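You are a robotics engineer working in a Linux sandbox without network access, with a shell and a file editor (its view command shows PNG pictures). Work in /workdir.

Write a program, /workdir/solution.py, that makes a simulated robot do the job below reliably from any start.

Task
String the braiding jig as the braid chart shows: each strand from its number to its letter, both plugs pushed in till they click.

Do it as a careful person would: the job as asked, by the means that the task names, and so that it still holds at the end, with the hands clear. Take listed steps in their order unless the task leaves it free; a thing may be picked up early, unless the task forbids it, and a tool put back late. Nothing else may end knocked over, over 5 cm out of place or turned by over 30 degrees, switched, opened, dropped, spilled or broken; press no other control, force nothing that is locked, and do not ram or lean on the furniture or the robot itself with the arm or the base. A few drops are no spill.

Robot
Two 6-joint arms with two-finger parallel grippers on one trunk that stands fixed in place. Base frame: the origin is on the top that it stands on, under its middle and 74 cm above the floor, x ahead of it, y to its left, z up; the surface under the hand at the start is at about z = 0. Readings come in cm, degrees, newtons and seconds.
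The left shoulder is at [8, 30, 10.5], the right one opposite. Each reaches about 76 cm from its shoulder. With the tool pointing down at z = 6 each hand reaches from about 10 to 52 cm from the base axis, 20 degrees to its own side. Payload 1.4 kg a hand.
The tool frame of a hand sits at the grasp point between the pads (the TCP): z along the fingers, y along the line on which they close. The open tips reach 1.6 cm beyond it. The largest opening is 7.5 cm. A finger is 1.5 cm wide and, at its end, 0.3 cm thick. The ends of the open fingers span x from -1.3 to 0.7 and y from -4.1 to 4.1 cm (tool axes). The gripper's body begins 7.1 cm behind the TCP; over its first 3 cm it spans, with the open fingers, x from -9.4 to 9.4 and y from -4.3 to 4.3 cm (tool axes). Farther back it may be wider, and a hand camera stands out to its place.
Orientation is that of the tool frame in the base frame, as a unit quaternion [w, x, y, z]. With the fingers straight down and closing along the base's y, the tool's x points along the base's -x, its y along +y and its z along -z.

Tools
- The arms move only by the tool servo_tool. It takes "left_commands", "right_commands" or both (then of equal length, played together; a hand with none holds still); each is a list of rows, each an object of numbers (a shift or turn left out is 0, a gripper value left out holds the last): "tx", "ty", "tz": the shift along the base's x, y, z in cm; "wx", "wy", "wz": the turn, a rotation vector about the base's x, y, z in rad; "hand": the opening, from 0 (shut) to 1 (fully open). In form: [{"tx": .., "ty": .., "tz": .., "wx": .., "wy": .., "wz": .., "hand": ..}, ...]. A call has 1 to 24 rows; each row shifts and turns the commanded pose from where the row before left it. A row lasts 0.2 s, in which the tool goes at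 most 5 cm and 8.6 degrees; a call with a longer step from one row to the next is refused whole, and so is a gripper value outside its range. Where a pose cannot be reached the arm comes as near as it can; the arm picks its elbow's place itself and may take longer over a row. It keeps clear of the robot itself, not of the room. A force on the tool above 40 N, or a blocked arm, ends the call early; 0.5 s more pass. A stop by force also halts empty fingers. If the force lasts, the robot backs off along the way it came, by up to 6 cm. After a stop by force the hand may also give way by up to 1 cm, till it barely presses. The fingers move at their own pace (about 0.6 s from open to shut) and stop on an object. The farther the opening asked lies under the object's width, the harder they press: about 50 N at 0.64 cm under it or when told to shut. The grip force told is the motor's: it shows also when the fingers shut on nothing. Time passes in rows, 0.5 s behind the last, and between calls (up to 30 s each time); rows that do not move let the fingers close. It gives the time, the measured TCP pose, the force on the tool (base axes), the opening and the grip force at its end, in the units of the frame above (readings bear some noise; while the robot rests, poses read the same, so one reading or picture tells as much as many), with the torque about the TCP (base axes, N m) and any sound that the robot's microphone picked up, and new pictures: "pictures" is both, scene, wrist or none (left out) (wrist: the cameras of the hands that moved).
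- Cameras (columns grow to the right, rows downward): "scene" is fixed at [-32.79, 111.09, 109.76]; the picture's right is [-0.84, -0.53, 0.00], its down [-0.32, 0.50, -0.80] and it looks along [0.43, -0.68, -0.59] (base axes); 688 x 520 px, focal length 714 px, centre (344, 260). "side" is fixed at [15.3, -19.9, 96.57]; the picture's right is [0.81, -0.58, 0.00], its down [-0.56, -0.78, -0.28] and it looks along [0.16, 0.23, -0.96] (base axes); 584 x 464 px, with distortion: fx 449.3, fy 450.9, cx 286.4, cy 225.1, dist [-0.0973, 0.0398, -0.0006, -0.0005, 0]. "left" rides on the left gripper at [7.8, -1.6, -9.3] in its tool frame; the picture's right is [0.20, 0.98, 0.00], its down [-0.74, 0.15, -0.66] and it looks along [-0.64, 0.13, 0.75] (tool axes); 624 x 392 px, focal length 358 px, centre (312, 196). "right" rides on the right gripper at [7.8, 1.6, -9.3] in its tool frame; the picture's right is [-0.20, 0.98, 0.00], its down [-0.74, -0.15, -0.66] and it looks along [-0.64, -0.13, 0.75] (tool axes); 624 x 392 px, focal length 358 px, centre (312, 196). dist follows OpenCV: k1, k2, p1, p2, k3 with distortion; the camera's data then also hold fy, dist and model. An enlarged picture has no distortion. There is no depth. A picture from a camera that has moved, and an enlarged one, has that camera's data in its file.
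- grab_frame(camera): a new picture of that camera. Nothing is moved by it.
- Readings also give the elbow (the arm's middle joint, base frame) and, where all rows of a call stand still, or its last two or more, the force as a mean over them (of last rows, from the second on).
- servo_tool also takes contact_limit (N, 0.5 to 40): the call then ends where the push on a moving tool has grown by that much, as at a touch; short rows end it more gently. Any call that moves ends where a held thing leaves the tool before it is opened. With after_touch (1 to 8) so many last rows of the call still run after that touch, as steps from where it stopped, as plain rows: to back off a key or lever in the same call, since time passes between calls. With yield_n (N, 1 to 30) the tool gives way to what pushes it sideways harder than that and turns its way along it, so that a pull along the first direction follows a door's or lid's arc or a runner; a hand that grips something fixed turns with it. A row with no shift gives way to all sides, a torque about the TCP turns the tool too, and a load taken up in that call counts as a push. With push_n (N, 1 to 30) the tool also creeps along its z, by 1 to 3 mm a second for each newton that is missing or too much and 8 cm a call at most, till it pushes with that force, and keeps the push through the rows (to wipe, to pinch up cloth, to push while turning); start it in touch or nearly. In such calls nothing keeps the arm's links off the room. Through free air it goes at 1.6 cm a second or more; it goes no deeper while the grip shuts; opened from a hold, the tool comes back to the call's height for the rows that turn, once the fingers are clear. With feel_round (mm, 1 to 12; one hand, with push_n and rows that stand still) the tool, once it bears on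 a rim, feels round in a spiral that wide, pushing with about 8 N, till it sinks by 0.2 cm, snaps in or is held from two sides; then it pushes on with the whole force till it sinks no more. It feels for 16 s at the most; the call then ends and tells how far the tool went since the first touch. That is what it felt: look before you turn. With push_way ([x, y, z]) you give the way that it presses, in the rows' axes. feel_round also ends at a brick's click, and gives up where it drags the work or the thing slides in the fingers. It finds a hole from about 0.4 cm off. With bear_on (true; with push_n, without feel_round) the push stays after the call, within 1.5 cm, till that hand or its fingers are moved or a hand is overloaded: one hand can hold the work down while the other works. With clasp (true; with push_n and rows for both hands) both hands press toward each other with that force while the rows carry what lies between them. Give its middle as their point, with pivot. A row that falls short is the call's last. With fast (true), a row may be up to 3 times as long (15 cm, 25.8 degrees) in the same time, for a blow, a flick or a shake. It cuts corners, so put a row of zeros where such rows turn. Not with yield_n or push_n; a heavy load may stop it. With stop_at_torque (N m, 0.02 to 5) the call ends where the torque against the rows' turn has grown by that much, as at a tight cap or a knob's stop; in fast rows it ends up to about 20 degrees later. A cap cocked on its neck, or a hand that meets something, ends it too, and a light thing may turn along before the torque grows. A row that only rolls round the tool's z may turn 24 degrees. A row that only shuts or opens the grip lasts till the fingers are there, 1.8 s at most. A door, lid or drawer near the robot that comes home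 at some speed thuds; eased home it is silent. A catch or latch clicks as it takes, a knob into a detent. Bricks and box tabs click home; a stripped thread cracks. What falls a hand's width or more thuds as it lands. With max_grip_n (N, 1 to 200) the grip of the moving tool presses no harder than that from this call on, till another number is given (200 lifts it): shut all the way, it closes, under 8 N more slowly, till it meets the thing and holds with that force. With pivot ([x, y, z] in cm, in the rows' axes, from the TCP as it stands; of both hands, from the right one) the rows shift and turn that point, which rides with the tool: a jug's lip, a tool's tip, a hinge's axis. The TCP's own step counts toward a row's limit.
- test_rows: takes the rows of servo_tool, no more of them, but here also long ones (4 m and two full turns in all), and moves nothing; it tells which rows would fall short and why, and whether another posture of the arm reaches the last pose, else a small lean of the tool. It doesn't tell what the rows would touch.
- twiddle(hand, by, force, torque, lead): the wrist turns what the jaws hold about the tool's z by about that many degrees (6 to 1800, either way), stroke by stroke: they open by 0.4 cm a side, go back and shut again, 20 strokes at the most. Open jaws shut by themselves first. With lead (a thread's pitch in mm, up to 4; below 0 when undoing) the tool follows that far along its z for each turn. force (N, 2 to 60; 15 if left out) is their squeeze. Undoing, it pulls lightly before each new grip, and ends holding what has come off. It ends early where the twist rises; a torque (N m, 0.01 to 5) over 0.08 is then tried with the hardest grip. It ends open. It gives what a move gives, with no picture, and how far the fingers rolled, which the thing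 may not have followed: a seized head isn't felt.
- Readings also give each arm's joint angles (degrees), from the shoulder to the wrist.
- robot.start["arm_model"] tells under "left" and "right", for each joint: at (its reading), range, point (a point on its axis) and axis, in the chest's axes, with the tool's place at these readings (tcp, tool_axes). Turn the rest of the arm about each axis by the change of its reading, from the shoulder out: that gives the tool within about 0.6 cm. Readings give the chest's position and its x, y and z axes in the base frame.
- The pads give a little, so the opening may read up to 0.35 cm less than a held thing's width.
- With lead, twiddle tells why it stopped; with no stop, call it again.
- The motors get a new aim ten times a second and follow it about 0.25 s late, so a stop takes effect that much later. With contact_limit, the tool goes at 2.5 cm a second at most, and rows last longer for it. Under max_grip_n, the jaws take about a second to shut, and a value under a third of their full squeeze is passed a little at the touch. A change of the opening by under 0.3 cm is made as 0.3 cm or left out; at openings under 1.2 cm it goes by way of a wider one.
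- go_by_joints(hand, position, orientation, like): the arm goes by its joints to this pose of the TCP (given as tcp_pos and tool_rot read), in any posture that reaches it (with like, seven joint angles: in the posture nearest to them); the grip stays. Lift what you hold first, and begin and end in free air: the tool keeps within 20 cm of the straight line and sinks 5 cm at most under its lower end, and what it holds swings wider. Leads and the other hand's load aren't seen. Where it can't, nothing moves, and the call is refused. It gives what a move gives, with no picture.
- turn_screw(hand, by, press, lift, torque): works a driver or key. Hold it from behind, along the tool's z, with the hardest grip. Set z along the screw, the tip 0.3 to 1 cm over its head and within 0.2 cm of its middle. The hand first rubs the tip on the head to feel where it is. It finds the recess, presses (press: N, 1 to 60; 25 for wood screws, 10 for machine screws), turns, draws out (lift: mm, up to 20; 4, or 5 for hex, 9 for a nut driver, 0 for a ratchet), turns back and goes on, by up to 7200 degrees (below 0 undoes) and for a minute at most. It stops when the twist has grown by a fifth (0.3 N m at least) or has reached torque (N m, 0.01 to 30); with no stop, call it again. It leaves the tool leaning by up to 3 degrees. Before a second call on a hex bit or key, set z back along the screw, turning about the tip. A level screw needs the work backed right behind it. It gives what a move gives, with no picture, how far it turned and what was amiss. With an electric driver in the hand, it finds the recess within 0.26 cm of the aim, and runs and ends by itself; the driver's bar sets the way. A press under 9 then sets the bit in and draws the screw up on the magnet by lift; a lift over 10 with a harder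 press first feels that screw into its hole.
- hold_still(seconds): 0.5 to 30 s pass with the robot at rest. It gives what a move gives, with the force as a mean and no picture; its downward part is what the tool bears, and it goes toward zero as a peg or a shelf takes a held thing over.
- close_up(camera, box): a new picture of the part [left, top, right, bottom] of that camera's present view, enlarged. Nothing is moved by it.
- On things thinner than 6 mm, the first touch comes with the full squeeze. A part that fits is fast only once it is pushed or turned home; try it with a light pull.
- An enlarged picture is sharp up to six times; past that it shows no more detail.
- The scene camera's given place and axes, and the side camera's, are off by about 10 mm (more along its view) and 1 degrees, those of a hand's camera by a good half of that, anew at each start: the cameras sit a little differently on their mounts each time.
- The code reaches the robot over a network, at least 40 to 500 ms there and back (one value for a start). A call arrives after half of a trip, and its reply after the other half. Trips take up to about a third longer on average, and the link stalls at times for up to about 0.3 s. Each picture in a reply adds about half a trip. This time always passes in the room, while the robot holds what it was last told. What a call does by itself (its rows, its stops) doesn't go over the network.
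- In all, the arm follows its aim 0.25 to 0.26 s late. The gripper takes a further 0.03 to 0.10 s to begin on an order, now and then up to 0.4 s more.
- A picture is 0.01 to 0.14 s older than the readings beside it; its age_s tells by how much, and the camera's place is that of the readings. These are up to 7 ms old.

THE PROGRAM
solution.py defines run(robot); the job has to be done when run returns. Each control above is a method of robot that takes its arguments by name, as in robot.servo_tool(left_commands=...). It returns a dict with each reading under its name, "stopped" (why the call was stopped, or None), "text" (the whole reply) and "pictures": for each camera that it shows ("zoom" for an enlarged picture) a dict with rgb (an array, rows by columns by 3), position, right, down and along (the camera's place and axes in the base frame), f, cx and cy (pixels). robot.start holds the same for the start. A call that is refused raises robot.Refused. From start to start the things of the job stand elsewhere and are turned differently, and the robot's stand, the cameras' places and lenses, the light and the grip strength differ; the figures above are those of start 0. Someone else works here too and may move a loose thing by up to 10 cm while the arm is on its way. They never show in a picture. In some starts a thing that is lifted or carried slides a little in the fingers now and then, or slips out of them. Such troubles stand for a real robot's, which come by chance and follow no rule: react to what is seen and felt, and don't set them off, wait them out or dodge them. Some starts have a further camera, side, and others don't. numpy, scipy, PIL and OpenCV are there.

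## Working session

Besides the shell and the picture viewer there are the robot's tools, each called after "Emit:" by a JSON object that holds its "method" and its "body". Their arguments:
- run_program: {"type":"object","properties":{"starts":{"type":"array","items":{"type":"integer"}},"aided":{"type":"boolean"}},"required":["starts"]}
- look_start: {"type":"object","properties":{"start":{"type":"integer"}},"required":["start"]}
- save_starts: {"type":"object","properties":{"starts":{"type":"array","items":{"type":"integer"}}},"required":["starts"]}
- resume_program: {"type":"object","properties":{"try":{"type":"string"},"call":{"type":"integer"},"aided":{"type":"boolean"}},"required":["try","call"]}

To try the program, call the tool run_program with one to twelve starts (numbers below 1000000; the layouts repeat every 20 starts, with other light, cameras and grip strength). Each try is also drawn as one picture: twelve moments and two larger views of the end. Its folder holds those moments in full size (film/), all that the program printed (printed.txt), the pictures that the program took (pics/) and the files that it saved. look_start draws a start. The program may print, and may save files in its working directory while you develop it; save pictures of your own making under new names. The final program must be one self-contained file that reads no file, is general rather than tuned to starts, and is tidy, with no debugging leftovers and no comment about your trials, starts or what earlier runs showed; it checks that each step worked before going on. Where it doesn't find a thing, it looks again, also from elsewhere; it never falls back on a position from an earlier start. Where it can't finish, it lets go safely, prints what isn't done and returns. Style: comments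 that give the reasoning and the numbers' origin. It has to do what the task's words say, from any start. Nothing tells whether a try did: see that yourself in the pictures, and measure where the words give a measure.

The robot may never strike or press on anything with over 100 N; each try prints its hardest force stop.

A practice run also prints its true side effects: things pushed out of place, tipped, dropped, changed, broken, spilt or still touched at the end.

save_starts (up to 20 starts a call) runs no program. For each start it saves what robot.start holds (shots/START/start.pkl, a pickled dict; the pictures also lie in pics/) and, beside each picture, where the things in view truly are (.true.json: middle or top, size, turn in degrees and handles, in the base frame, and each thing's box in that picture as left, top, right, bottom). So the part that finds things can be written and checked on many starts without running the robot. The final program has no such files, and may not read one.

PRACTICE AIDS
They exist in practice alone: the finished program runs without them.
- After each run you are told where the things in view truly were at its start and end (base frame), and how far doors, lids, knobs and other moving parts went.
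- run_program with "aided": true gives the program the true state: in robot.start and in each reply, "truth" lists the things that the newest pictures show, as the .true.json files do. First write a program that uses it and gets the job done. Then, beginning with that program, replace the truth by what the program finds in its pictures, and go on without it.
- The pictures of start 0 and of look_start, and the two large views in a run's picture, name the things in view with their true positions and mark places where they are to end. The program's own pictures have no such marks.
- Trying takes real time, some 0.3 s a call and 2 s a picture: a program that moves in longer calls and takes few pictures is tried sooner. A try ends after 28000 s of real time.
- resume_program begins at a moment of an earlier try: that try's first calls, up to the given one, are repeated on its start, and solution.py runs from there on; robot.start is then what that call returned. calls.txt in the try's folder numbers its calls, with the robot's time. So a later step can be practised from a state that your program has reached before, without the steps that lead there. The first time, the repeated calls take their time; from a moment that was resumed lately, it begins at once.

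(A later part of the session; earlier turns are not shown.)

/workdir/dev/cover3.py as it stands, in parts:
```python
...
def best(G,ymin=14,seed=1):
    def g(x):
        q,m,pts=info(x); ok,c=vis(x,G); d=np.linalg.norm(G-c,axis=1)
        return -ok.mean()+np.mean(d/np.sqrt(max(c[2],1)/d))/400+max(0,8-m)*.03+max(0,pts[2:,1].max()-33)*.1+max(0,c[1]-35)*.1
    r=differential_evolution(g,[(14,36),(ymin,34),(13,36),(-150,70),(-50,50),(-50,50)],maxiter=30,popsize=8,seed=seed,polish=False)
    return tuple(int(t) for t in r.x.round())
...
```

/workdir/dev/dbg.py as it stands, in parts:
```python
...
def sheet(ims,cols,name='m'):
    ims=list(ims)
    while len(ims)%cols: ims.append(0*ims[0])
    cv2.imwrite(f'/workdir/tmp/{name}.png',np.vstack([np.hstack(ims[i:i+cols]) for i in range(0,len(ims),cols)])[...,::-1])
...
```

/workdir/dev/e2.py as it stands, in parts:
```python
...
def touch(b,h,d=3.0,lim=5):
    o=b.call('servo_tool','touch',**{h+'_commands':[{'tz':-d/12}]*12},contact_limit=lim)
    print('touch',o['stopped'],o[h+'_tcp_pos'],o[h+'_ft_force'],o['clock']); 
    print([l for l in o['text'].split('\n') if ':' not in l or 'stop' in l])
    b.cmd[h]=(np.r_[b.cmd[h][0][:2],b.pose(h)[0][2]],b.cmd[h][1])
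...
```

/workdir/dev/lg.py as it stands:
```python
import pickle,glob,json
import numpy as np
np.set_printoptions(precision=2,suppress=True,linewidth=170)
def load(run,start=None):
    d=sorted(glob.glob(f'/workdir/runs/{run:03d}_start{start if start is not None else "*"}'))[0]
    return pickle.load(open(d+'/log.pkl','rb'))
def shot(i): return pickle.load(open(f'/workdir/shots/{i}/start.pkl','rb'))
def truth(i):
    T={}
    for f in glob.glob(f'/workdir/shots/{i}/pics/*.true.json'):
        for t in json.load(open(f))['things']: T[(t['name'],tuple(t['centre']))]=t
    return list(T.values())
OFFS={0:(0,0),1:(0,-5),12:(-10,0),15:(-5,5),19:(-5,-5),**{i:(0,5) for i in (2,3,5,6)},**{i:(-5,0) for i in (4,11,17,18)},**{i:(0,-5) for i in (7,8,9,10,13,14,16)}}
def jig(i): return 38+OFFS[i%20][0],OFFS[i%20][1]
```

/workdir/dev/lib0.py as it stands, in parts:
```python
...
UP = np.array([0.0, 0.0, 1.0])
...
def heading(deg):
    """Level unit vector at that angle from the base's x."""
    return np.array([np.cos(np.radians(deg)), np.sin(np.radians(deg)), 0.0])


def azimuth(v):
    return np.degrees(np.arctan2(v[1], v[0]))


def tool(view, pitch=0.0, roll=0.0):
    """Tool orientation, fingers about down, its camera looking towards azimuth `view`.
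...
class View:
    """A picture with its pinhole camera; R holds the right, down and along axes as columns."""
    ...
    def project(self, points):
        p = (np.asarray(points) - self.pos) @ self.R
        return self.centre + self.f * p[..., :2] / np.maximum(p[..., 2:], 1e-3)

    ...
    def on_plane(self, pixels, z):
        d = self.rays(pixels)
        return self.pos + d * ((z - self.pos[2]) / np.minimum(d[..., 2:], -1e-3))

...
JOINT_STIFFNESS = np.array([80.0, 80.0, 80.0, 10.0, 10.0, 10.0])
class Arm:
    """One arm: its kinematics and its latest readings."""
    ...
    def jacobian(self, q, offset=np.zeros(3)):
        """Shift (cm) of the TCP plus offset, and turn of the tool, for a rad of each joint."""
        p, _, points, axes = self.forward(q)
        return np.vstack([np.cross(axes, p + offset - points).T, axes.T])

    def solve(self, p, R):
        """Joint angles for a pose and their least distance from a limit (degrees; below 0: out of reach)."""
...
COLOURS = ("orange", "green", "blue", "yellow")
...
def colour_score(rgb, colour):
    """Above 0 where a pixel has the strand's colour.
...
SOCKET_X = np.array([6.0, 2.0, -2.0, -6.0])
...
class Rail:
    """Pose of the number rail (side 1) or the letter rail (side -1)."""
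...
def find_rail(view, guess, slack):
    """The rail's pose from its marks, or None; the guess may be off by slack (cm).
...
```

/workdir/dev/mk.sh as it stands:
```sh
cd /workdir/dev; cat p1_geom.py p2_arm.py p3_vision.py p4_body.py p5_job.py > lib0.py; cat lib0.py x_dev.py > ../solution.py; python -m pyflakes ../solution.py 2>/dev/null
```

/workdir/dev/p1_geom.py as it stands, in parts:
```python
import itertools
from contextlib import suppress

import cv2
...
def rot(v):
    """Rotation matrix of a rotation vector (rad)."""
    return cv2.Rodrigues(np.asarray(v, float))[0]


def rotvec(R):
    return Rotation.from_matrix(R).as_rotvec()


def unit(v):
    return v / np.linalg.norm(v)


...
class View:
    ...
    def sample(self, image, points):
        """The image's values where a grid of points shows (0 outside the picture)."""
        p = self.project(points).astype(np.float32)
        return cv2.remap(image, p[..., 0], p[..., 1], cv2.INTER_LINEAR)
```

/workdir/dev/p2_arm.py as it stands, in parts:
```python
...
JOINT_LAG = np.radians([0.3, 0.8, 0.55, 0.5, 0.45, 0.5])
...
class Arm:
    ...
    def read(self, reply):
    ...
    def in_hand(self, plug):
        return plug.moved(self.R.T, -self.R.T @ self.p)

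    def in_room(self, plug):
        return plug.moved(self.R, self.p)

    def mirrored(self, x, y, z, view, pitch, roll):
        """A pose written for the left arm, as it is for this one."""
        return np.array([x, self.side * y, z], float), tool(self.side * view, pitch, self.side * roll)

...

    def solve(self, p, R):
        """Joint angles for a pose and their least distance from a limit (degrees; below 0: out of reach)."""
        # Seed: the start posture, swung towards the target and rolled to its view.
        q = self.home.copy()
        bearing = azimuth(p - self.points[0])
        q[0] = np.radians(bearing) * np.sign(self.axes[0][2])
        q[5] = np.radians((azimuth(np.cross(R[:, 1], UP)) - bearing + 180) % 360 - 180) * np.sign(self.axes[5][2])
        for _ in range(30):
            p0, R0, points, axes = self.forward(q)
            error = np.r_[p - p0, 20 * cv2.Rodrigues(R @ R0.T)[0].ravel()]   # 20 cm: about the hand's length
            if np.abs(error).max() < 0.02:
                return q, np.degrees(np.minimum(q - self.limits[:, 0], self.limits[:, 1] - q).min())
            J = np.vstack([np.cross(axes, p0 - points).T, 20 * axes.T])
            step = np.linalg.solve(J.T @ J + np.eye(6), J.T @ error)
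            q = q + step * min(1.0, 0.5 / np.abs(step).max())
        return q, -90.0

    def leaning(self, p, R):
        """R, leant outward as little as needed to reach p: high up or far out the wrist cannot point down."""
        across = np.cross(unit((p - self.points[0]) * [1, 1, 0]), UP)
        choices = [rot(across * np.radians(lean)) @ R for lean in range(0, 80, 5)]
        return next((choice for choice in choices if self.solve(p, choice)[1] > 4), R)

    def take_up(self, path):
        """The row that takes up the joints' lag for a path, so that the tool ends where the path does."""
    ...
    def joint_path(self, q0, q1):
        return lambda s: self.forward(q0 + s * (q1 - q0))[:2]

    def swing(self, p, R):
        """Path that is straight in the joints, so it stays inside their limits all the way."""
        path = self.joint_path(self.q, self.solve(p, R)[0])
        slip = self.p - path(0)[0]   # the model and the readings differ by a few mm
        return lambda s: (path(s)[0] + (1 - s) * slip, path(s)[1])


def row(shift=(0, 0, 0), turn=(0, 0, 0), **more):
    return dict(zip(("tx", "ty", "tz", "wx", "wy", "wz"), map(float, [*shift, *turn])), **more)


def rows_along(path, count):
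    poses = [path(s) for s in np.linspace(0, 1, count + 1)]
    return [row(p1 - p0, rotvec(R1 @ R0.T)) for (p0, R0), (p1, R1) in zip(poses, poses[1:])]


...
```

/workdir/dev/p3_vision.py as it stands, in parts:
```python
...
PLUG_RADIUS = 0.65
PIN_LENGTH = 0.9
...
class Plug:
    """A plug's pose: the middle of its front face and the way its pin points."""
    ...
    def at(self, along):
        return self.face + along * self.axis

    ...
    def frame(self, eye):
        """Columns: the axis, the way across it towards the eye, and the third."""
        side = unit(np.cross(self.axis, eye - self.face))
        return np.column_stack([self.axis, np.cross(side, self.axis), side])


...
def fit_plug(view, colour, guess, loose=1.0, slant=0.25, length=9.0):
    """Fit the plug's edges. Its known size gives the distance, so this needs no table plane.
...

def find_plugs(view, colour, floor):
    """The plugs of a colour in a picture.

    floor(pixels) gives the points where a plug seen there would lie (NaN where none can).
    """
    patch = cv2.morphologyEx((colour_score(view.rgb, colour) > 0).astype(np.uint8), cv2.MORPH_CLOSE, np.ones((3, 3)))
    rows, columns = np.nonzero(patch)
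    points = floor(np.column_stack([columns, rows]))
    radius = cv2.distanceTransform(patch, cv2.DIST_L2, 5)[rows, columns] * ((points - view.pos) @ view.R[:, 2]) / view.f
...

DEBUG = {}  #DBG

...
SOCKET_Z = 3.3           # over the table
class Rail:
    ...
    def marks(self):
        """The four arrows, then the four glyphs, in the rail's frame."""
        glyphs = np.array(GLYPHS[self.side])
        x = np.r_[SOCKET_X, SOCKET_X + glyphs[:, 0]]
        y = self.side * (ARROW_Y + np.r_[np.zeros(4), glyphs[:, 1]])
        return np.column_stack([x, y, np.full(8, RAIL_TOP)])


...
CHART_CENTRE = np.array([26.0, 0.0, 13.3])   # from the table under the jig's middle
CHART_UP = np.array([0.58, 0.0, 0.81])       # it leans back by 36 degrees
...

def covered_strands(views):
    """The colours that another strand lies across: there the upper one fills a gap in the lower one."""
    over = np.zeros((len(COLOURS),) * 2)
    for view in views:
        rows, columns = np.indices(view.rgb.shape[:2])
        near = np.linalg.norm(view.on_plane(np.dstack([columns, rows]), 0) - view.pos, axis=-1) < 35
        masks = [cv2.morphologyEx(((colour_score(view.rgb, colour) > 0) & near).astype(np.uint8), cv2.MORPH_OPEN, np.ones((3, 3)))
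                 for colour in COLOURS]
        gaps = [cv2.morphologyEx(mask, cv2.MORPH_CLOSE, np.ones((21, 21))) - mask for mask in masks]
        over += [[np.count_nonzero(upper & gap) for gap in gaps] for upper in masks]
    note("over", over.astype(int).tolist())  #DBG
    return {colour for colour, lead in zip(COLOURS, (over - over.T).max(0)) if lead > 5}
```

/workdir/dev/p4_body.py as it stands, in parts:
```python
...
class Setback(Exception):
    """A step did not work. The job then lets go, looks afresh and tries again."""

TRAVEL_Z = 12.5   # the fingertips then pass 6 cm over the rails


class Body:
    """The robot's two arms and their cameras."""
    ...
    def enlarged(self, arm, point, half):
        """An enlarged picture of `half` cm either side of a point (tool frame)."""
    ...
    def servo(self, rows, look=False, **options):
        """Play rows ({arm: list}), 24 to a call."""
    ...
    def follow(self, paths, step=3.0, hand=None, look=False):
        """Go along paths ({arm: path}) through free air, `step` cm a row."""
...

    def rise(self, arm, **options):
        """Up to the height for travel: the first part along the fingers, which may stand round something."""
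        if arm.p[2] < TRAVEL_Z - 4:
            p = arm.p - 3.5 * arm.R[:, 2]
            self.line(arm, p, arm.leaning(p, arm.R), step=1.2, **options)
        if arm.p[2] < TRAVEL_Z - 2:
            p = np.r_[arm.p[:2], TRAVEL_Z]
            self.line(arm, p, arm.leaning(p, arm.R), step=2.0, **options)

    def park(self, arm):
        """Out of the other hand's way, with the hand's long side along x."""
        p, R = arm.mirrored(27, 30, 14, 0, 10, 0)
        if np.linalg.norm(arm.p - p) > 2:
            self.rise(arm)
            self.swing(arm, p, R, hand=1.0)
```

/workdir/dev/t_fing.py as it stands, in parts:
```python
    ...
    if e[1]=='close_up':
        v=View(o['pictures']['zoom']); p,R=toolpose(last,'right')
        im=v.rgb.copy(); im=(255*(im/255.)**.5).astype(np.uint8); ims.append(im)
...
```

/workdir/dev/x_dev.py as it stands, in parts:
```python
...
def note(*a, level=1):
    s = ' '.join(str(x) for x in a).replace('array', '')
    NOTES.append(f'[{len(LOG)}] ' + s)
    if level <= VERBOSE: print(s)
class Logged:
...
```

```bash
cd /workdir/dev; cat > t_clear.py <<'EOF'
from dbg import *
d,s,o=np.meshgrid(np.arange(0,7,.35),np.linspace(0,1,14),[0,1],indexing='ij')
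FX=(0.7+0.05*d)*(1-s)-s*(0.7+1.1*d); FY=o*(0.3+0.28*d); FZ=1.6-d
def clear(p,R,w):
    P=np.concatenate([np.stack([FX,k*(w/2+FY),FZ],-1).reshape(-1,3) for k in (1,-1)])@R.T+p
    P[:,:2]=np.abs(P[:,:2]); out=[]
    for lo,hi in (([-9,11.3,-9],[8.5,14.2,4.8]),([-9,-9,-9],[9.2,13.8,1.3])):
        g=np.maximum(lo-P,P-hi); out.append((np.linalg.norm(np.maximum(g,0),axis=1)+np.minimum(g.max(1),0)).min())
    return out
for name,c,az,tilt in (('blue',(-10.7,-12.8),-121,6),('blue2',(-10.4,-12.8),-123,6),('yellow',(-10.7,-10.2),-138,8),('orange',(-11,-5.4),-157,8)):
    res=[]
    for pitch,roll,skew in itertools.product((0,10,20,30),(0,10,20),(-15,0,15,30,45)):
        R=tool(az+180+skew,pitch+tilt,-roll); w=2.0/np.cos(np.radians(skew))+1.8*abs(np.tan(np.radians(skew)))
        p=np.r_[c,0.8]-0.95*R[:,2]; res.append((min(clear(p,R,w)),pitch,roll,skew,np.round(clear(p,R,w),2)))
    print(name,'plain',[r[-1] for r in res if r[1:4]==(0,0,0)])
    for pm in (0,10,20,30):
        print('  ',[r[1:] for r in sorted([r for r in res if r[1]==pm],key=lambda r:-r[0])[:4]].__str__().replace('array',''))
L=load(16,10); ims=[]
for i,n in ((146,'left'),(197,'right'),(170,'left'),(198,'right')):
    v=View(L[i-1][3]['pictures'][n]); sd=1 if n=='left' else -1
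    r=find_rail(v,Rail(sd,[38,-4.4+sd*11.3,3.3]),1.8); im=v.rgb.copy()
    if r is not None:
        for (x,y0,y1,z) in ((8.5,0,2.9,1.51),(9.2,-25.1,2.5,-2.0),(8.5,0,2.9,-2.0)):
            P=np.array([[x,sd*y0,z],[-x,sd*y0,z],[-x,sd*y1,z],[x,sd*y1,z],[x,sd*y0,z]]); P=np.concatenate([np.linspace(a,b,30) for a,b in zip(P,P[1:])])
            for q in v.project(P@r.R.T+r.origin): cv2.circle(im,tuple(int(t) for t in np.clip(q,-99,999)),1,(0,255,255),-1)
        print(r.origin)
    ims.append(im)
sheet(ims,2)
EOF
python t_clear.py
```

```text
blue plain [array([-0.83, -0.33])]
   [(0, 20, 0, ([ 0. , -0.2])), (0, 20, 15, ([ 0.21, -0.32])), (0, 10, 0, ([-0.37, -0.28])), (0, 10, 15, ([-0.19, -0.39]))]
   [(10, 20, 0, ([ 0.12, -0.11])), (10, 10, 0, ([-0.29, -0.25])), (10, 20, 15, ([ 0.33, -0.3 ])), (10, 10, 15, ([-0.11, -0.3 ]))]
   [(20, 20, 0, ([ 0.35, -0.1 ])), (20, 10, 0, ([-0.18, -0.11])), (20, 20, -15, ([-0.17, -0.22])), (20, 20, 15, ([ 0.43, -0.26]))]
   [(30, 20, 0, ([ 0.63, -0.07])), (30, 10, 0, ([ 0.17, -0.1 ])), (30, 20, -15, ([ 0.33, -0.14])), (30, 20, 15, ([ 0.48, -0.21]))]
blue2 plain [array([-1.  , -0.58])]
   [(0, 20, 0, ([-0.32, -0.41])), (0, 20, 15, ([-0.14, -0.53])), (0, 20, 30, ([-0.19, -0.57])), (0, 10, 15, ([-0.46, -0.61]))]
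   [(10, 20, 0, ([-0.21, -0.41])), (10, 20, 15, ([-0.03, -0.5 ])), (10, 10, 0, ([-0.53, -0.4 ])), (10, 10, 15, ([-0.38, -0.61]))]
   [(20, 20, 0, ([-0.01, -0.36])), (20, 20, -15, ([-0.4 , -0.32])), (20, 10, 0, ([-0.4 , -0.41])), (20, 20, 15, ([ 0.12, -0.49]))]
   [(30, 20, -15, ([ 0.02, -0.25])), (30, 20, 0, ([ 0.33, -0.29])), (30, 10, 0, ([-0.16, -0.39])), (30, 10, -15, ([-0.36, -0.4 ]))]
yellow plain [array([-0.09, -0.29])]
   [(0, 20, -15, ([ 0.4 , -0.08])), (0, 20, 0, ([ 0.89, -0.16])), (0, 10, -15, ([ 0.04, -0.25])), (0, 10, 0, ([ 0.51, -0.27]))]
   [(10, 20, -15, ([ 0.49, -0.02])), (10, 20, 0, ([ 0.93, -0.05])), (10, 10, -15, ([ 0.06, -0.16])), (10, 10, 0, ([ 0.6 , -0.21]))]
   [(20, 20, -15, ([ 0.59, -0.03])), (20, 10, -15, ([ 0.19, -0.05])), (20, 20, 0, ([ 0.96, -0.06])), (20, 10, 0, ([ 0.68, -0.08]))]
   [(30, 20, -15, ([ 0.69, -0.03])), (30, 20, 0, ([ 0.99, -0.04])), (30, 10, -15, ([ 0.36, -0.06])), (30, 10, 0, ([ 0.82, -0.07]))]
orange plain [array([ 3.69, -0.12])]
   [(0, 20, 0, ([4.96, 0.16])), (0, 10, -15, ([4.15, 0.14])), (0, 0, -15, ([3.27, 0.12])), (0, 20, -15, ([4.6 , 0.01]))]
   [(10, 10, -15, ([4.25, 0.34])), (10, 20, -15, ([4.64, 0.29])), (10, 20, 0, ([4.92, 0.26])), (10, 10, 0, ([4.6 , 0.23]))]
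   [(20, 20, -15, ([4.68, 0.58])), (20, 10, -15, ([4.38, 0.49])), (20, 0, -15, ([3.53, 0.37])), (20, 20, 0, ([4.89, 0.37]))]
   [(30, 20, -15, ([4.7 , 0.65])), (30, 10, -15, ([4.51, 0.59])), (30, 0, -15, ([3.7 , 0.54])), (30, 20, 0, ([4.87, 0.44]))]
[37.62  6.97  3.36]
[ 37.21 -15.98   2.94]
```

View /workdir/tmp/m.png

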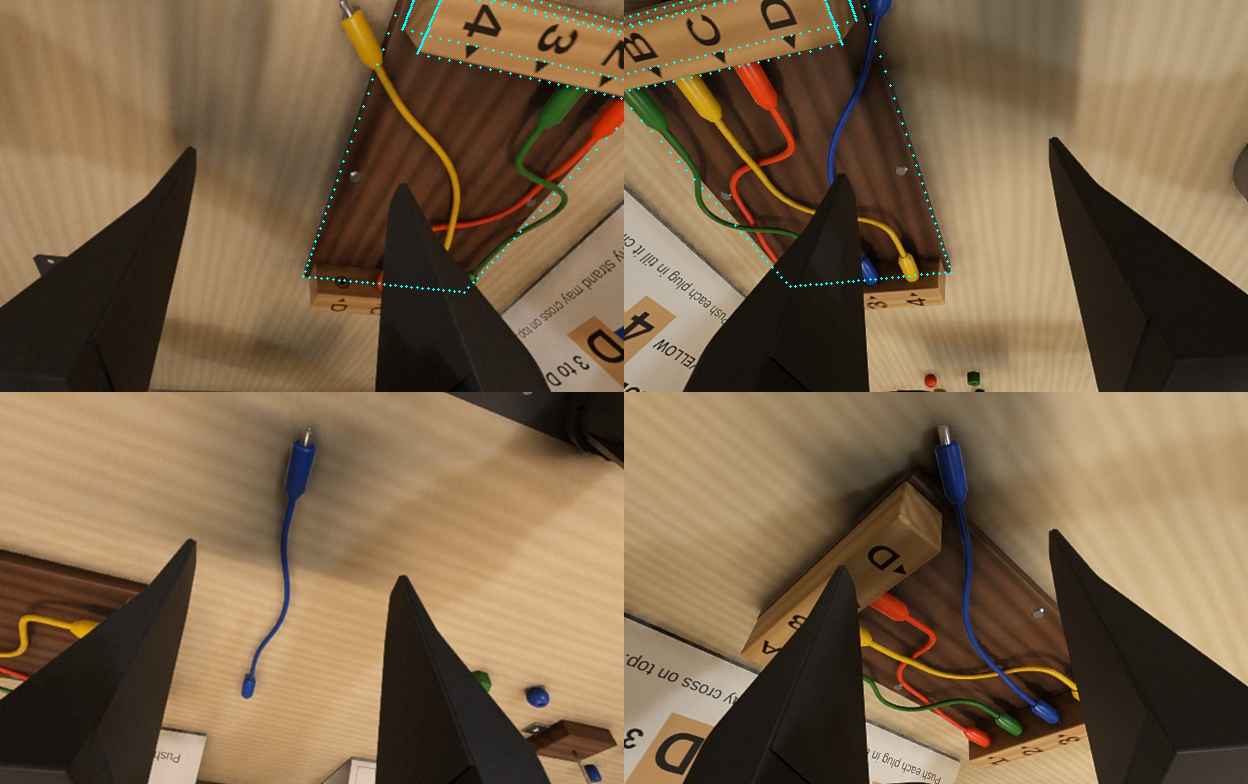

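```bash
cd /workdir/dev; cat > t_wind.py <<'EOF'
from dbg import *
S=shot(0)
for name in ('left','right'):
  a=Arm(S,name)
  for pitch in (0,-12):
    out=[]
    for xc,yc in ((38,0),(38,5),(38,-5),(33,0),(33,5),(33,-5),(28,0)):
        r=[]
        for k in range(4):
            inward=np.array([0,a.side,0.]); sock=np.array([xc+.3+SOCKET_X[k],yc+.5+a.side*11.3,3.6])
            for roll in (10,15,20,25,30,35,40,99):
                R=tool(azimuth(-inward),pitch,a.side*roll); p=sock-1.55*inward-.95*R[:,2]
                q,m=a.solve(p,R); J=a.jacobian(q,sock-p); w=q+J[:3].T@(22*inward)/100/JOINT_STIFFNESS
                mw=np.degrees(np.minimum(w-a.limits[:,0],a.limits[:,1]-w).min())
                if a.solve(p+4.5*UP,R)[1]>4 and mw>3: break
            r.append(roll)
        out.append(f'{xc},{yc}:{r}')
    print(name,pitch,' '.join(out))
def crossings(views):
    over=np.zeros((4,4)); kernel=np.ones((13,13),np.uint8)
    for view in views:
        rows, columns = np.indices(view.rgb.shape[:2])
        near = np.linalg.norm(view.on_plane(np.dstack([columns, rows]), 0) - view.pos, axis=-1) < 35
        masks = [cv2.morphologyEx(((colour_score(view.rgb, colour) > 0) & near).astype(np.uint8), cv2.MORPH_OPEN, np.ones((2, 2))) for colour in COLOURS]
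        for j,mask in enumerate(masks):
            n,labels,st,_=cv2.connectedComponentsWithStats(mask); labels=np.where(st[labels,4]>=40,labels,0).astype(np.float32)
            between=cv2.dilate(labels,kernel)>cv2.erode(np.where(labels>0,labels,np.float32(1e6)),kernel)
            over[:,j]+=[np.count_nonzero(between&(u>0)) if i!=j else 0 for i,u in enumerate(masks)]
    return over.astype(int)
import glob,re
for d in sorted(glob.glob('../runs/01[1356]_start*')):
    run,st=map(int,re.findall(r'(\d+)_start(\d+)',d)[0]); L=load(run,st)
    V=[View(p) for e in L[1:9] for k,p in e[3].get('pictures',{}).items() if k in('left','right')][:12]
    o=crossings(V); print(run,st,len(V),{COLOURS[i][0]+'>'+COLOURS[j][0]:o[i,j] for i in range(4) for j in range(4) if o[i,j]})
EOF
python t_wind.py
```

```text
left 0 38,0:[10, 10, 10, 10] 38,5:[10, 10, 10, 10] 38,-5:[10, 10, 10, 10] 33,0:[10, 10, 10, 10] 33,5:[10, 10, 10, 10] 33,-5:[10, 10, 10, 10] 28,0:[10, 10, 10, 10]
left -12 38,0:[15, 10, 10, 10] 38,5:[10, 10, 10, 10] 38,-5:[20, 20, 20, 20] 33,0:[10, 10, 10, 15] 33,5:[10, 10, 10, 10] 33,-5:[20, 20, 20, 25] 28,0:[10, 10, 15, 20]
right 0 38,0:[10, 10, 10, 10] 38,5:[15, 10, 10, 10] 38,-5:[10, 10, 10, 10] 33,0:[10, 10, 10, 10] 33,5:[10, 10, 10, 10] 33,-5:[10, 10, 10, 10] 28,0:[10, 10, 10, 10]
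right -12 38,0:[15, 15, 15, 15] 38,5:[25, 20, 20, 20] 38,-5:[10, 10, 10, 10] 33,0:[15, 15, 15, 15] 33,5:[20, 20, 20, 25] 33,-5:[10, 10, 10, 10] 28,0:[15, 15, 15, 20]
11 0 12 {}
11 10 12 {}
11 12 12 {}
11 14 12 {'b>o': np.int64(41)}
11 15 12 {}
11 3 12 {'o>b': np.int64(111)}
11 4 12 {'o>b': np.int64(10)}
11 8 12 {}
13 11 12 {}
13 2 12 {}
13 7 12 {}
15 0 0 {}
15 12 0 {}
15 19 0 {}
15 5 2 {}
16 0 12 {}
16 10 12 {}
16 12 12 {}
16 3 12 {'o>b': np.int64(115)}
16 8 12 {}
```

```bash
cd /workdir/dev; sed -i 's/np.ones((13,13),np.uint8)/np.ones((23,23),np.uint8)/; s/^for name in (.left.,.right.):/for name in ():/; s/o\[i,j\] for i/int(o[i,j]) for i/' t_wind.py; python t_wind.py | awk '$3>0' | tr '\n' ';'; python - <<'EOF'
from dbg import *
ims=[]
for run,st in ((11,0),(11,8),(11,15)):
    L=load(run,st); k='left' if st==15 else 'right'
    ims+=[cv2.resize(e[3]['pictures'][k]['rgb'],(312,196),interpolation=cv2.INTER_AREA) for e in L[1:9] if k in e[3].get('pictures',{})][:6][1:5]
sheet(ims,4)
EOF
```

```text
11 0 12 {};11 10 12 {};11 12 12 {};11 14 12 {'b>o': 297};11 15 12 {'o>b': 501};11 3 12 {'o>b': 352};11 4 12 {'o>b': 421};11 8 12 {'y>g': 155};13 11 12 {};13 2 12 {};13 7 12 {};15 5 2 {};16 0 12 {};16 10 12 {};16 12 12 {};16 3 12 {'o>b': 363};16 8 12 {'y>g': 143};
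```

View /workdir/tmp/m.png

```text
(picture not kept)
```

```bash
cd /workdir/dev; cat > t_clear2.py <<'EOF'
from dbg import *
d,s,o=np.meshgrid(np.arange(0,7,.25),np.linspace(0,1,20),[0,1],indexing='ij')
FX=(0.7+0.05*d)*(1-s)-s*(0.7+1.1*d); FY=o*(0.3+0.28*d); FZ=1.6-d
def clear(p,R,w):
    P=np.concatenate([np.stack([FX,k*(w/2+FY),FZ],-1).reshape(-1,3) for k in (1,-1)])@R.T+p
    low=P[:,2].min(); P[:,2]-=min(low,0)
    P[:,:2]=np.abs(P[:,:2])
    return [round(float(np.maximum(lo-P,P-hi).max(1).min()),2) for lo,hi in (([-9,11.3,-9],[8.5,14.2,4.8]),([-9,-9,-9],[9.2,14.4,1.3]))]+[round(.95-float(low),2)]
for name,c,az in (('blue',(-10.7,-12.8),-121),('blue2',(-10.3,-12.8),-123),('yellow worst',(-9.8,-12.5),-130)):
    print(name)
    for back in (1.55,.5,0,5.5):
      out=[]
      for pitch,roll in ((0,0),(0,12),(20,0),(30,0),(20,10),(40,0)):
        R=tool(az+180,pitch,-roll); p=np.r_[c,0.65+1.1*(back>4)]+(1.45-back)*heading(az)-0.95*R[:,2]; out.append(f'{pitch},{roll}:{clear(p,R,2.2)}')
      print('  ',back,' '.join(out))
EOF
python t_clear2.py
```

```text
blue
   1.55 0,0:[-0.91, -0.55, 0.95] 0,12:[-0.41, -0.36, 1.23] 20,0:[-0.73, -0.35, 1.15] 30,0:[-0.61, -0.29, 1.21] 20,10:[-0.34, -0.24, 1.38] 40,0:[-0.31, -0.24, 1.25]
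   0.5 0,0:[-0.97, -0.3, 0.95] 0,12:[-0.43, 0.03, 1.23] 20,0:[-0.6, 0.04, 1.15] 30,0:[-0.21, 0.11, 1.21] 20,10:[-0.09, 0.2, 1.38] 40,0:[0.14, 0.21, 1.25]
   0 0,0:[-0.9, -0.12, 0.95] 0,12:[-0.44, 0.13, 1.23] 20,0:[-0.37, 0.17, 1.15] 30,0:[-0.03, 0.33, 1.21] 20,10:[0.17, 0.36, 1.38] 40,0:[0.31, 0.38, 1.25]
   5.5 0,0:[-0.0, -0.2, -0.15] 0,12:[0.33, -0.17, 0.13] 20,0:[-0.68, -0.4, 0.05] 30,0:[-0.88, -0.46, 0.11] 20,10:[-0.46, -0.2, 0.28] 40,0:[-0.86, -0.5, 0.15]
blue2
   1.55 0,0:[-1.17, -0.8, 0.95] 0,12:[-0.7, -0.6, 1.23] 20,0:[-1.02, -0.61, 1.15] 30,0:[-0.92, -0.6, 1.21] 20,10:[-0.63, -0.47, 1.38] 40,0:[-0.64, -0.54, 1.25]
   0.5 0,0:[-1.21, -0.55, 0.95] 0,12:[-0.73, -0.2, 1.23] 20,0:[-0.86, -0.23, 1.15] 30,0:[-0.56, -0.18, 1.21] 20,10:[-0.41, -0.07, 1.38] 40,0:[-0.22, -0.09, 1.25]
   0 0,0:[-1.15, -0.3, 0.95] 0,12:[-0.74, -0.08, 1.23] 20,0:[-0.7, -0.07, 1.15] 30,0:[-0.3, 0.06, 1.21] 20,10:[-0.14, 0.1, 1.38] 40,0:[0.04, 0.11, 1.25]
   5.5 0,0:[-0.13, -0.2, -0.15] 0,12:[0.23, -0.45, 0.13] 20,0:[-0.79, -0.4, 0.05] 30,0:[-1.08, -0.46, 0.11] 20,10:[-0.53, -0.36, 0.28] 40,0:[-1.16, -0.5, 0.15]
yellow worst
   1.55 0,0:[-1.41, -1.05, 0.95] 0,12:[-1.01, -0.78, 1.23] 20,0:[-1.28, -0.92, 1.15] 30,0:[-1.23, -0.85, 1.21] 20,10:[-0.96, -0.64, 1.38] 40,0:[-1.05, -0.82, 1.25]
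   0.5 0,0:[-1.39, -0.77, 0.95] 0,12:[-1.01, -0.46, 1.23] 20,0:[-1.21, -0.52, 1.15] 30,0:[-0.9, -0.46, 1.21] 20,10:[-0.82, -0.38, 1.38] 40,0:[-0.55, -0.44, 1.25]
   0 0,0:[-1.4, -0.55, 0.95] 0,12:[-0.99, -0.26, 1.23] 20,0:[-1.03, -0.27, 1.15] 30,0:[-0.58, -0.25, 1.21] 20,10:[-0.52, -0.14, 1.38] 40,0:[-0.23, -0.15, 1.25]
   5.5 0,0:[-0.24, -0.2, -0.15] 0,12:[0.14, -0.48, 0.13] 20,0:[-0.88, -0.4, 0.05] 30,0:[-1.15, -0.46, 0.11] 20,10:[-0.53, -0.63, 0.28] 40,0:[-1.37, -0.5, 0.15]
```

```bash
cd /workdir/dev; mkdir -p old; cp p*.py old/; python - <<'EOF'
def sub(f,a,b,n=1):
    s=open(f).read(); assert s.count(a)>=1,(f,a); open(f,'w').write(s.replace(a,b,n))
sub('p1_geom.py','import itertools\n','import itertools\nfrom collections import namedtuple\n')
# ---- arm
sub('p2_arm.py','''                return q, np.degrees(np.minimum(q - self.limits[:, 0], self.limits[:, 1] - q).min())
''','''                return q, self.margin(q)
''')
sub('p2_arm.py','''    def solve(self, p, R):
        """Joint angles for a pose and their least distance from a limit (degrees; below 0: out of reach)."""
''','''    def margin(self, q):
        """The least distance of a joint from its limit (degrees)."""
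        return np.degrees(np.minimum(q - self.limits[:, 0], self.limits[:, 1] - q).min())

    def solve(self, p, R):
        """Joint angles for a pose and their margin (below 0: out of reach)."""
''')
sub('p2_arm.py','''def row(shift''','''def wind_up(J, force):
    """How far each joint's command must lie beyond the joint for that force (N) at the Jacobian's point."""
    return J[:3].T @ force / 100 / JOINT_STIFFNESS


def row(shift''')
sub('p2_arm.py','''def rows_along(path, count):
    poses = [path(s) for s in np.linspace(0, 1, count + 1)]
    return [row(p1 - p0, rotvec(R1 @ R0.T)) for (p0, R0), (p1, R1) in zip(poses, poses[1:])]
''','''def rows_through(poses):
    return [row(p1 - p0, rotvec(R1 @ R0.T)) for (p0, R0), (p1, R1) in zip(poses, poses[1:])]


def rows_along(path, count):
    return rows_through([path(s) for s in np.linspace(0, 1, count + 1)])
''')
# ---- vision
s=open('p3_vision.py').read()
a=s.index('def find_plugs('); b=s.index('DEBUG = {}')
s=s[:a]+'''def strand_pixels(view, colour, floor):
    """A colour's patch in a picture: its pixels, where they lie and how thick the strand is there (radius, cm).

    floor(pixels) gives the points where a plug's axis seen there would lie (NaN where none can).
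    """
    patch = cv2.morphologyEx((colour_score(view.rgb, colour) > 0).astype(np.uint8), cv2.MORPH_CLOSE, np.ones((3, 3)))
    pixels = np.nonzero(patch)
    points = floor(np.column_stack(pixels[::-1]))
    radius = cv2.distanceTransform(patch, cv2.DIST_L2, 5)[pixels] * ((points - view.pos) @ view.R[:, 2]) / view.f
    return pixels, points, radius


def find_plugs(view, colour, floor):
    """The plugs of a colour in a picture."""
    pixels, points, radius = strand_pixels(view, colour, floor)
    thick = np.zeros(view.rgb.shape[:2], np.uint8)
    thick[pixels] = radius > 0.42   # between the cord's 0.22 and the plug's 0.65
    count, labels = cv2.connectedComponents(cv2.dilate(thick, np.ones((3, 3))))
    found = []
    for i in range(1, count):
        core = points[(labels[pixels] == i) & (radius > 0.42)]
        if len(core) < 12:
            continue
        middle = core.mean(0)
        # The cord tells the plug's line and its rear end: it leaves the body straight.
        offsets = (points - middle) * [1, 1, 0]
        distance = np.linalg.norm(offsets, axis=1)
        near = offsets[(distance > 2.6) & (distance < 4.2)]
        line = np.linalg.svd(offsets[distance < 2.4], full_matrices=False)[2][0]
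        cord = [np.sum(near @ way > 0.85 * np.linalg.norm(near, axis=1)) for way in (line, -line)]
        if max(cord) >= 5:
            axis = -line if cord[0] > cord[1] else line
            plug, share = fit_plug(view, colour, Plug(middle + 1.35 * axis, axis), loose=0.5, slant=0.15)
            # From afar its size tells the distance only within a tenth; what it lies on tells it better.
            lying = floor(view.project([plug.at(-1.35)]))[0]
            if share > 0.5 and np.isfinite(lying[2]):
                found.append(plug if plug.at(-1.35)[2] > lying[2] + 2 else Plug(lying + 1.35 * plug.axis, plug.axis))
    return found


def cord_at(points, place, way):
    """The point of a cord next to a place and its direction there (about `way`), or None if it does not pass."""
    for reach in (2.2, 1.4):
        near = points[np.linalg.norm((points - place)[:, :2], axis=1) < reach]
        if len(near) < 15:
            return None
        middle = near.mean(0)
        line = np.linalg.svd((near - middle) * [1, 1, 0], full_matrices=False)[2][0]
        way = line * np.sign(line @ way)
        place = middle + way * ((place - middle) @ way)
    return place, way


def colours_beside(view, plug):
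    """The colours that show where the fingers would close on a plug."""
    along, across = np.meshgrid(np.arange(-3, -0.3, 0.1), np.arange(-1.5, 1.5, 0.1))
    grid = plug.face + along[..., None] * plug.axis + across[..., None] * unit(np.cross(UP, plug.axis))
    patch = view.sample(view.rgb, grid)
    # Eroded, because a strand's blurred edge can pass for another colour.
    return {colour for colour in COLOURS if ndimage.binary_erosion(colour_score(patch, colour) > 0, np.ones((3, 3))).sum() > 8}


'''+s[b:]
a=s.index('def covered_strands(')
s=s[:a]+'''def crossings(views):
    """The pairs (upper, lower) of strands that cross: the upper one shows between two pieces of the lower."""
    votes, gap = np.zeros((len(COLOURS),) * 2), np.ones((23, 23))   # px: twice a near cord's width
    for view in views:
        rows, columns = np.indices(view.rgb.shape[:2])
        near = np.linalg.norm(view.on_plane(np.dstack([columns, rows]), 0) - view.pos, axis=-1) < 35
        masks = [ndimage.binary_opening((colour_score(view.rgb, colour) > 0) & near, np.ones((2, 2))) for colour in COLOURS]
        for lower, mask in enumerate(masks):
            _, labels, stats, _ = cv2.connectedComponentsWithStats(mask.astype(np.uint8))
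            pieces = np.where(stats[labels, cv2.CC_STAT_AREA] >= 40, labels, 0).astype(np.float32)
            between = cv2.dilate(pieces, gap) > cv2.erode(np.where(pieces > 0, pieces, np.float32(1e6)), gap)
            votes[:, lower] += [np.count_nonzero(between & upper) for upper in masks]
    return [(COLOURS[upper], COLOURS[lower]) for upper, lower in np.argwhere(votes > votes.T + 40)]
'''
open('p3_vision.py','w').write(s)
# ---- body
sub('p4_body.py','''TRAVEL_Z = 12.5   # the fingertips then pass 6 cm over the rails
''','''TRAVEL_Z = 12.5   # the fingertips then pass 6 cm over the rails
CLEAR_X = 21.0    # from here on the hand can turn freely: 15 cm before the arms' bases
OPENING = 7.5
''')
s=open('p4_body.py').read()
a=s.index('    def rise('); b=s.index('    def park(')
s=s[:a]+'''    def lower(self, arm, p, R, **grip):
        """Down to a pose in steps of about 2 mm, or till the fingertips touch."""
        path = arm.line(p, R)
        steps = int(np.clip(np.linalg.norm(p - arm.p) / 0.25, 2, 23))
        return self.servo({arm: [{**arm.take_up(path), **grip}, *rows_along(path, steps)]}, contact_limit=6)["stopped"]

    @staticmethod
    def over(arm, p, R):
        """The pose for travel over a place."""
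        p = np.maximum(p, [CLEAR_X, -np.inf, TRAVEL_Z])
        return p, arm.leaning(p, R)

    def rise(self, arm, drift=np.zeros(3)):
        """Up to the height for travel: the first part along the fingers, which may stand round something."""
        if arm.p[2] < TRAVEL_Z - 4:
            p = arm.p - 3.5 * arm.R[:, 2]
            self.line(arm, p, arm.leaning(p, arm.R), step=1.2)
        p, R = self.over(arm, arm.p, arm.R)
        if np.linalg.norm(p - arm.p) > 2:
            self.line(arm, p + drift, R, step=2.0)

    def travel(self, arm, p, R, **options):
        """To a pose over the table; to one close to the robot's body from the front."""
        if np.linalg.norm(p - arm.p) > 6 or np.linalg.norm(rotvec(R @ arm.R.T)) > 0.6:
            self.rise(arm)
            if p[0] < CLEAR_X - 2:
                self.swing(arm, *self.over(arm, p, R), step=options.get("step", 3.0))
        self.swing(arm, p, R, **options)

    def reaches(self, arm, poses):
        """The robot's own word on whether the hand can travel to these poses: it knows its body best."""
        path = arm.joint_path(*[arm.solve(*self.over(arm, *pose))[0] for pose in ((arm.p, arm.R), poses[0])])
        rows = rows_through([(arm.p, arm.R), *map(path, np.linspace(0, 1, 5)), *poses])
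        text = self.robot.test_rows(**{arm.name + "_commands": rows})["text"]
        note("test", text[:110])  #DBG
        return "short" not in text

'''+s[b:]
open('p4_body.py','w').write(s)
EOF
cat > p5_job.py <<'EOF'


# ---------------------------------------------------------------- the job

# The jig and the strands (cm), measured in pictures.
RAIL_GAP = 22.6            # between the rails' inner faces
RAIL = (8.5, 14.2, 4.8)    # a rail's far corner, from the table under the jig's middle
BOARD = (9.2, 14.4, 1.3)   # the same of the board
CHART_FOOT = 16.5          # behind the jig's middle
TETHER = 25.0              # from a socket to the face of the strand's other plug; the cord is taut at 27.5

GRIP_BACK = 1.55    # the fingers hold a plug this far behind its face, so they stay 0.8 cm off the rail
GRIP_DEPTH = 0.95   # the TCP over a plug's axis when the fingertips touch what it lies on
NARROW = 2.2        # an opening that passes round a plug but keeps clear of its neighbours
PUSHES = (6, 12, 16, 19, 22)        # N. The detent takes about 16; from 25 on the plug slides in the fingers.
MAST = np.array([1.5, -2.0, 0.0])   # the camera mast on the trunk, at the height of a hanging plug

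# Poses (x, y, z, view, pitch, roll; left arm) from which a hand's camera sees its half of the table.
SURVEY = [(26, 21, 16, -25, 20, 0), (22, 20, 13, -45, -10, 0), (30, 18, 15, -95, 10, 20),
          (27, 19, 14, -122, 27, 9), (31, 22, 13, -125, -10, 0), (27, 28, 13, -134, -9, -4)]
# The same from the table under the jig's middle: on the ground before the jig, on the board, on the own rail.
FRONT_VIEW = (-14, 12, 14, -90, 0, 0)
BOARD_VIEW = (-2, 6, 14, -90, 0, 18)
RAIL_VIEW = (-2, 11, 12.5, -90, -8, 15)

# A place to grip a strand, as the pose of a plug lying there. slack: how far the real plug is from
# it (0: this is the plug, else its cord). beside: the other strands that lie in the fingers' way.
Hold = namedtuple("Hold", "plug slack beside")
Sighting = namedtuple("Sighting", "plug distance holds")


def finger_points():
    """Points on both fingers at the narrow opening (tool frame).

    As one hand's camera shows the other hand, a finger is a wedge: straight on the camera's side,
    flaring by 48 degrees on the other, and 0.28 cm thicker with each cm from its tip.
    """
    up, across, outer, side = np.meshgrid(np.arange(0, 8.7, 0.35), np.linspace(0, 1, 14), (0, 1), (-1, 1))
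    x = 0.7 + 0.05 * up - across * (1.4 + 1.15 * up)
    return np.stack([x, side * (NARROW / 2 + outer * (0.3 + 0.28 * up)), 1.6 - up], -1).reshape(-1, 3)


FINGERS = finger_points()


class Grasp(namedtuple("Grasp", "arm upright pitch roll slack")):
    """A way to grip. Upright: the pin points to the camera's side, as plugging in needs it."""

    PLUG_LEANS = ((0, 0), (0, 10), (0, -10), (0, 18), (0, -18), (-12, 0), (-12, 10), (-12, -10), (15, 0), (30, 0))
    CORD_LEANS = ((0, 0), (-12, 0), (15, 0))   # no roll: both fingertips have to be on the ground

    def pose(self, plug, height=0.0):
        way = plug.axis if self.upright else -plug.axis
        dip = np.clip(np.degrees(np.arcsin(-way[2])), -10, 10)   # a plug may lie with one end on the board
        R = tool(azimuth(-way), self.pitch + dip, self.roll)
        return plug.at(-GRIP_BACK) - (GRIP_DEPTH + height) * R[:, 2], R

    def viewpoint(self, plug):
        """Over the plug and a little back, so that the camera has all of it in the picture."""
        p, R = self.pose(plug, 8)
        p = p + 2 * R[:, 0]
        return p, self.arm.leaning(p, R)

    def within_limits(self, plug):
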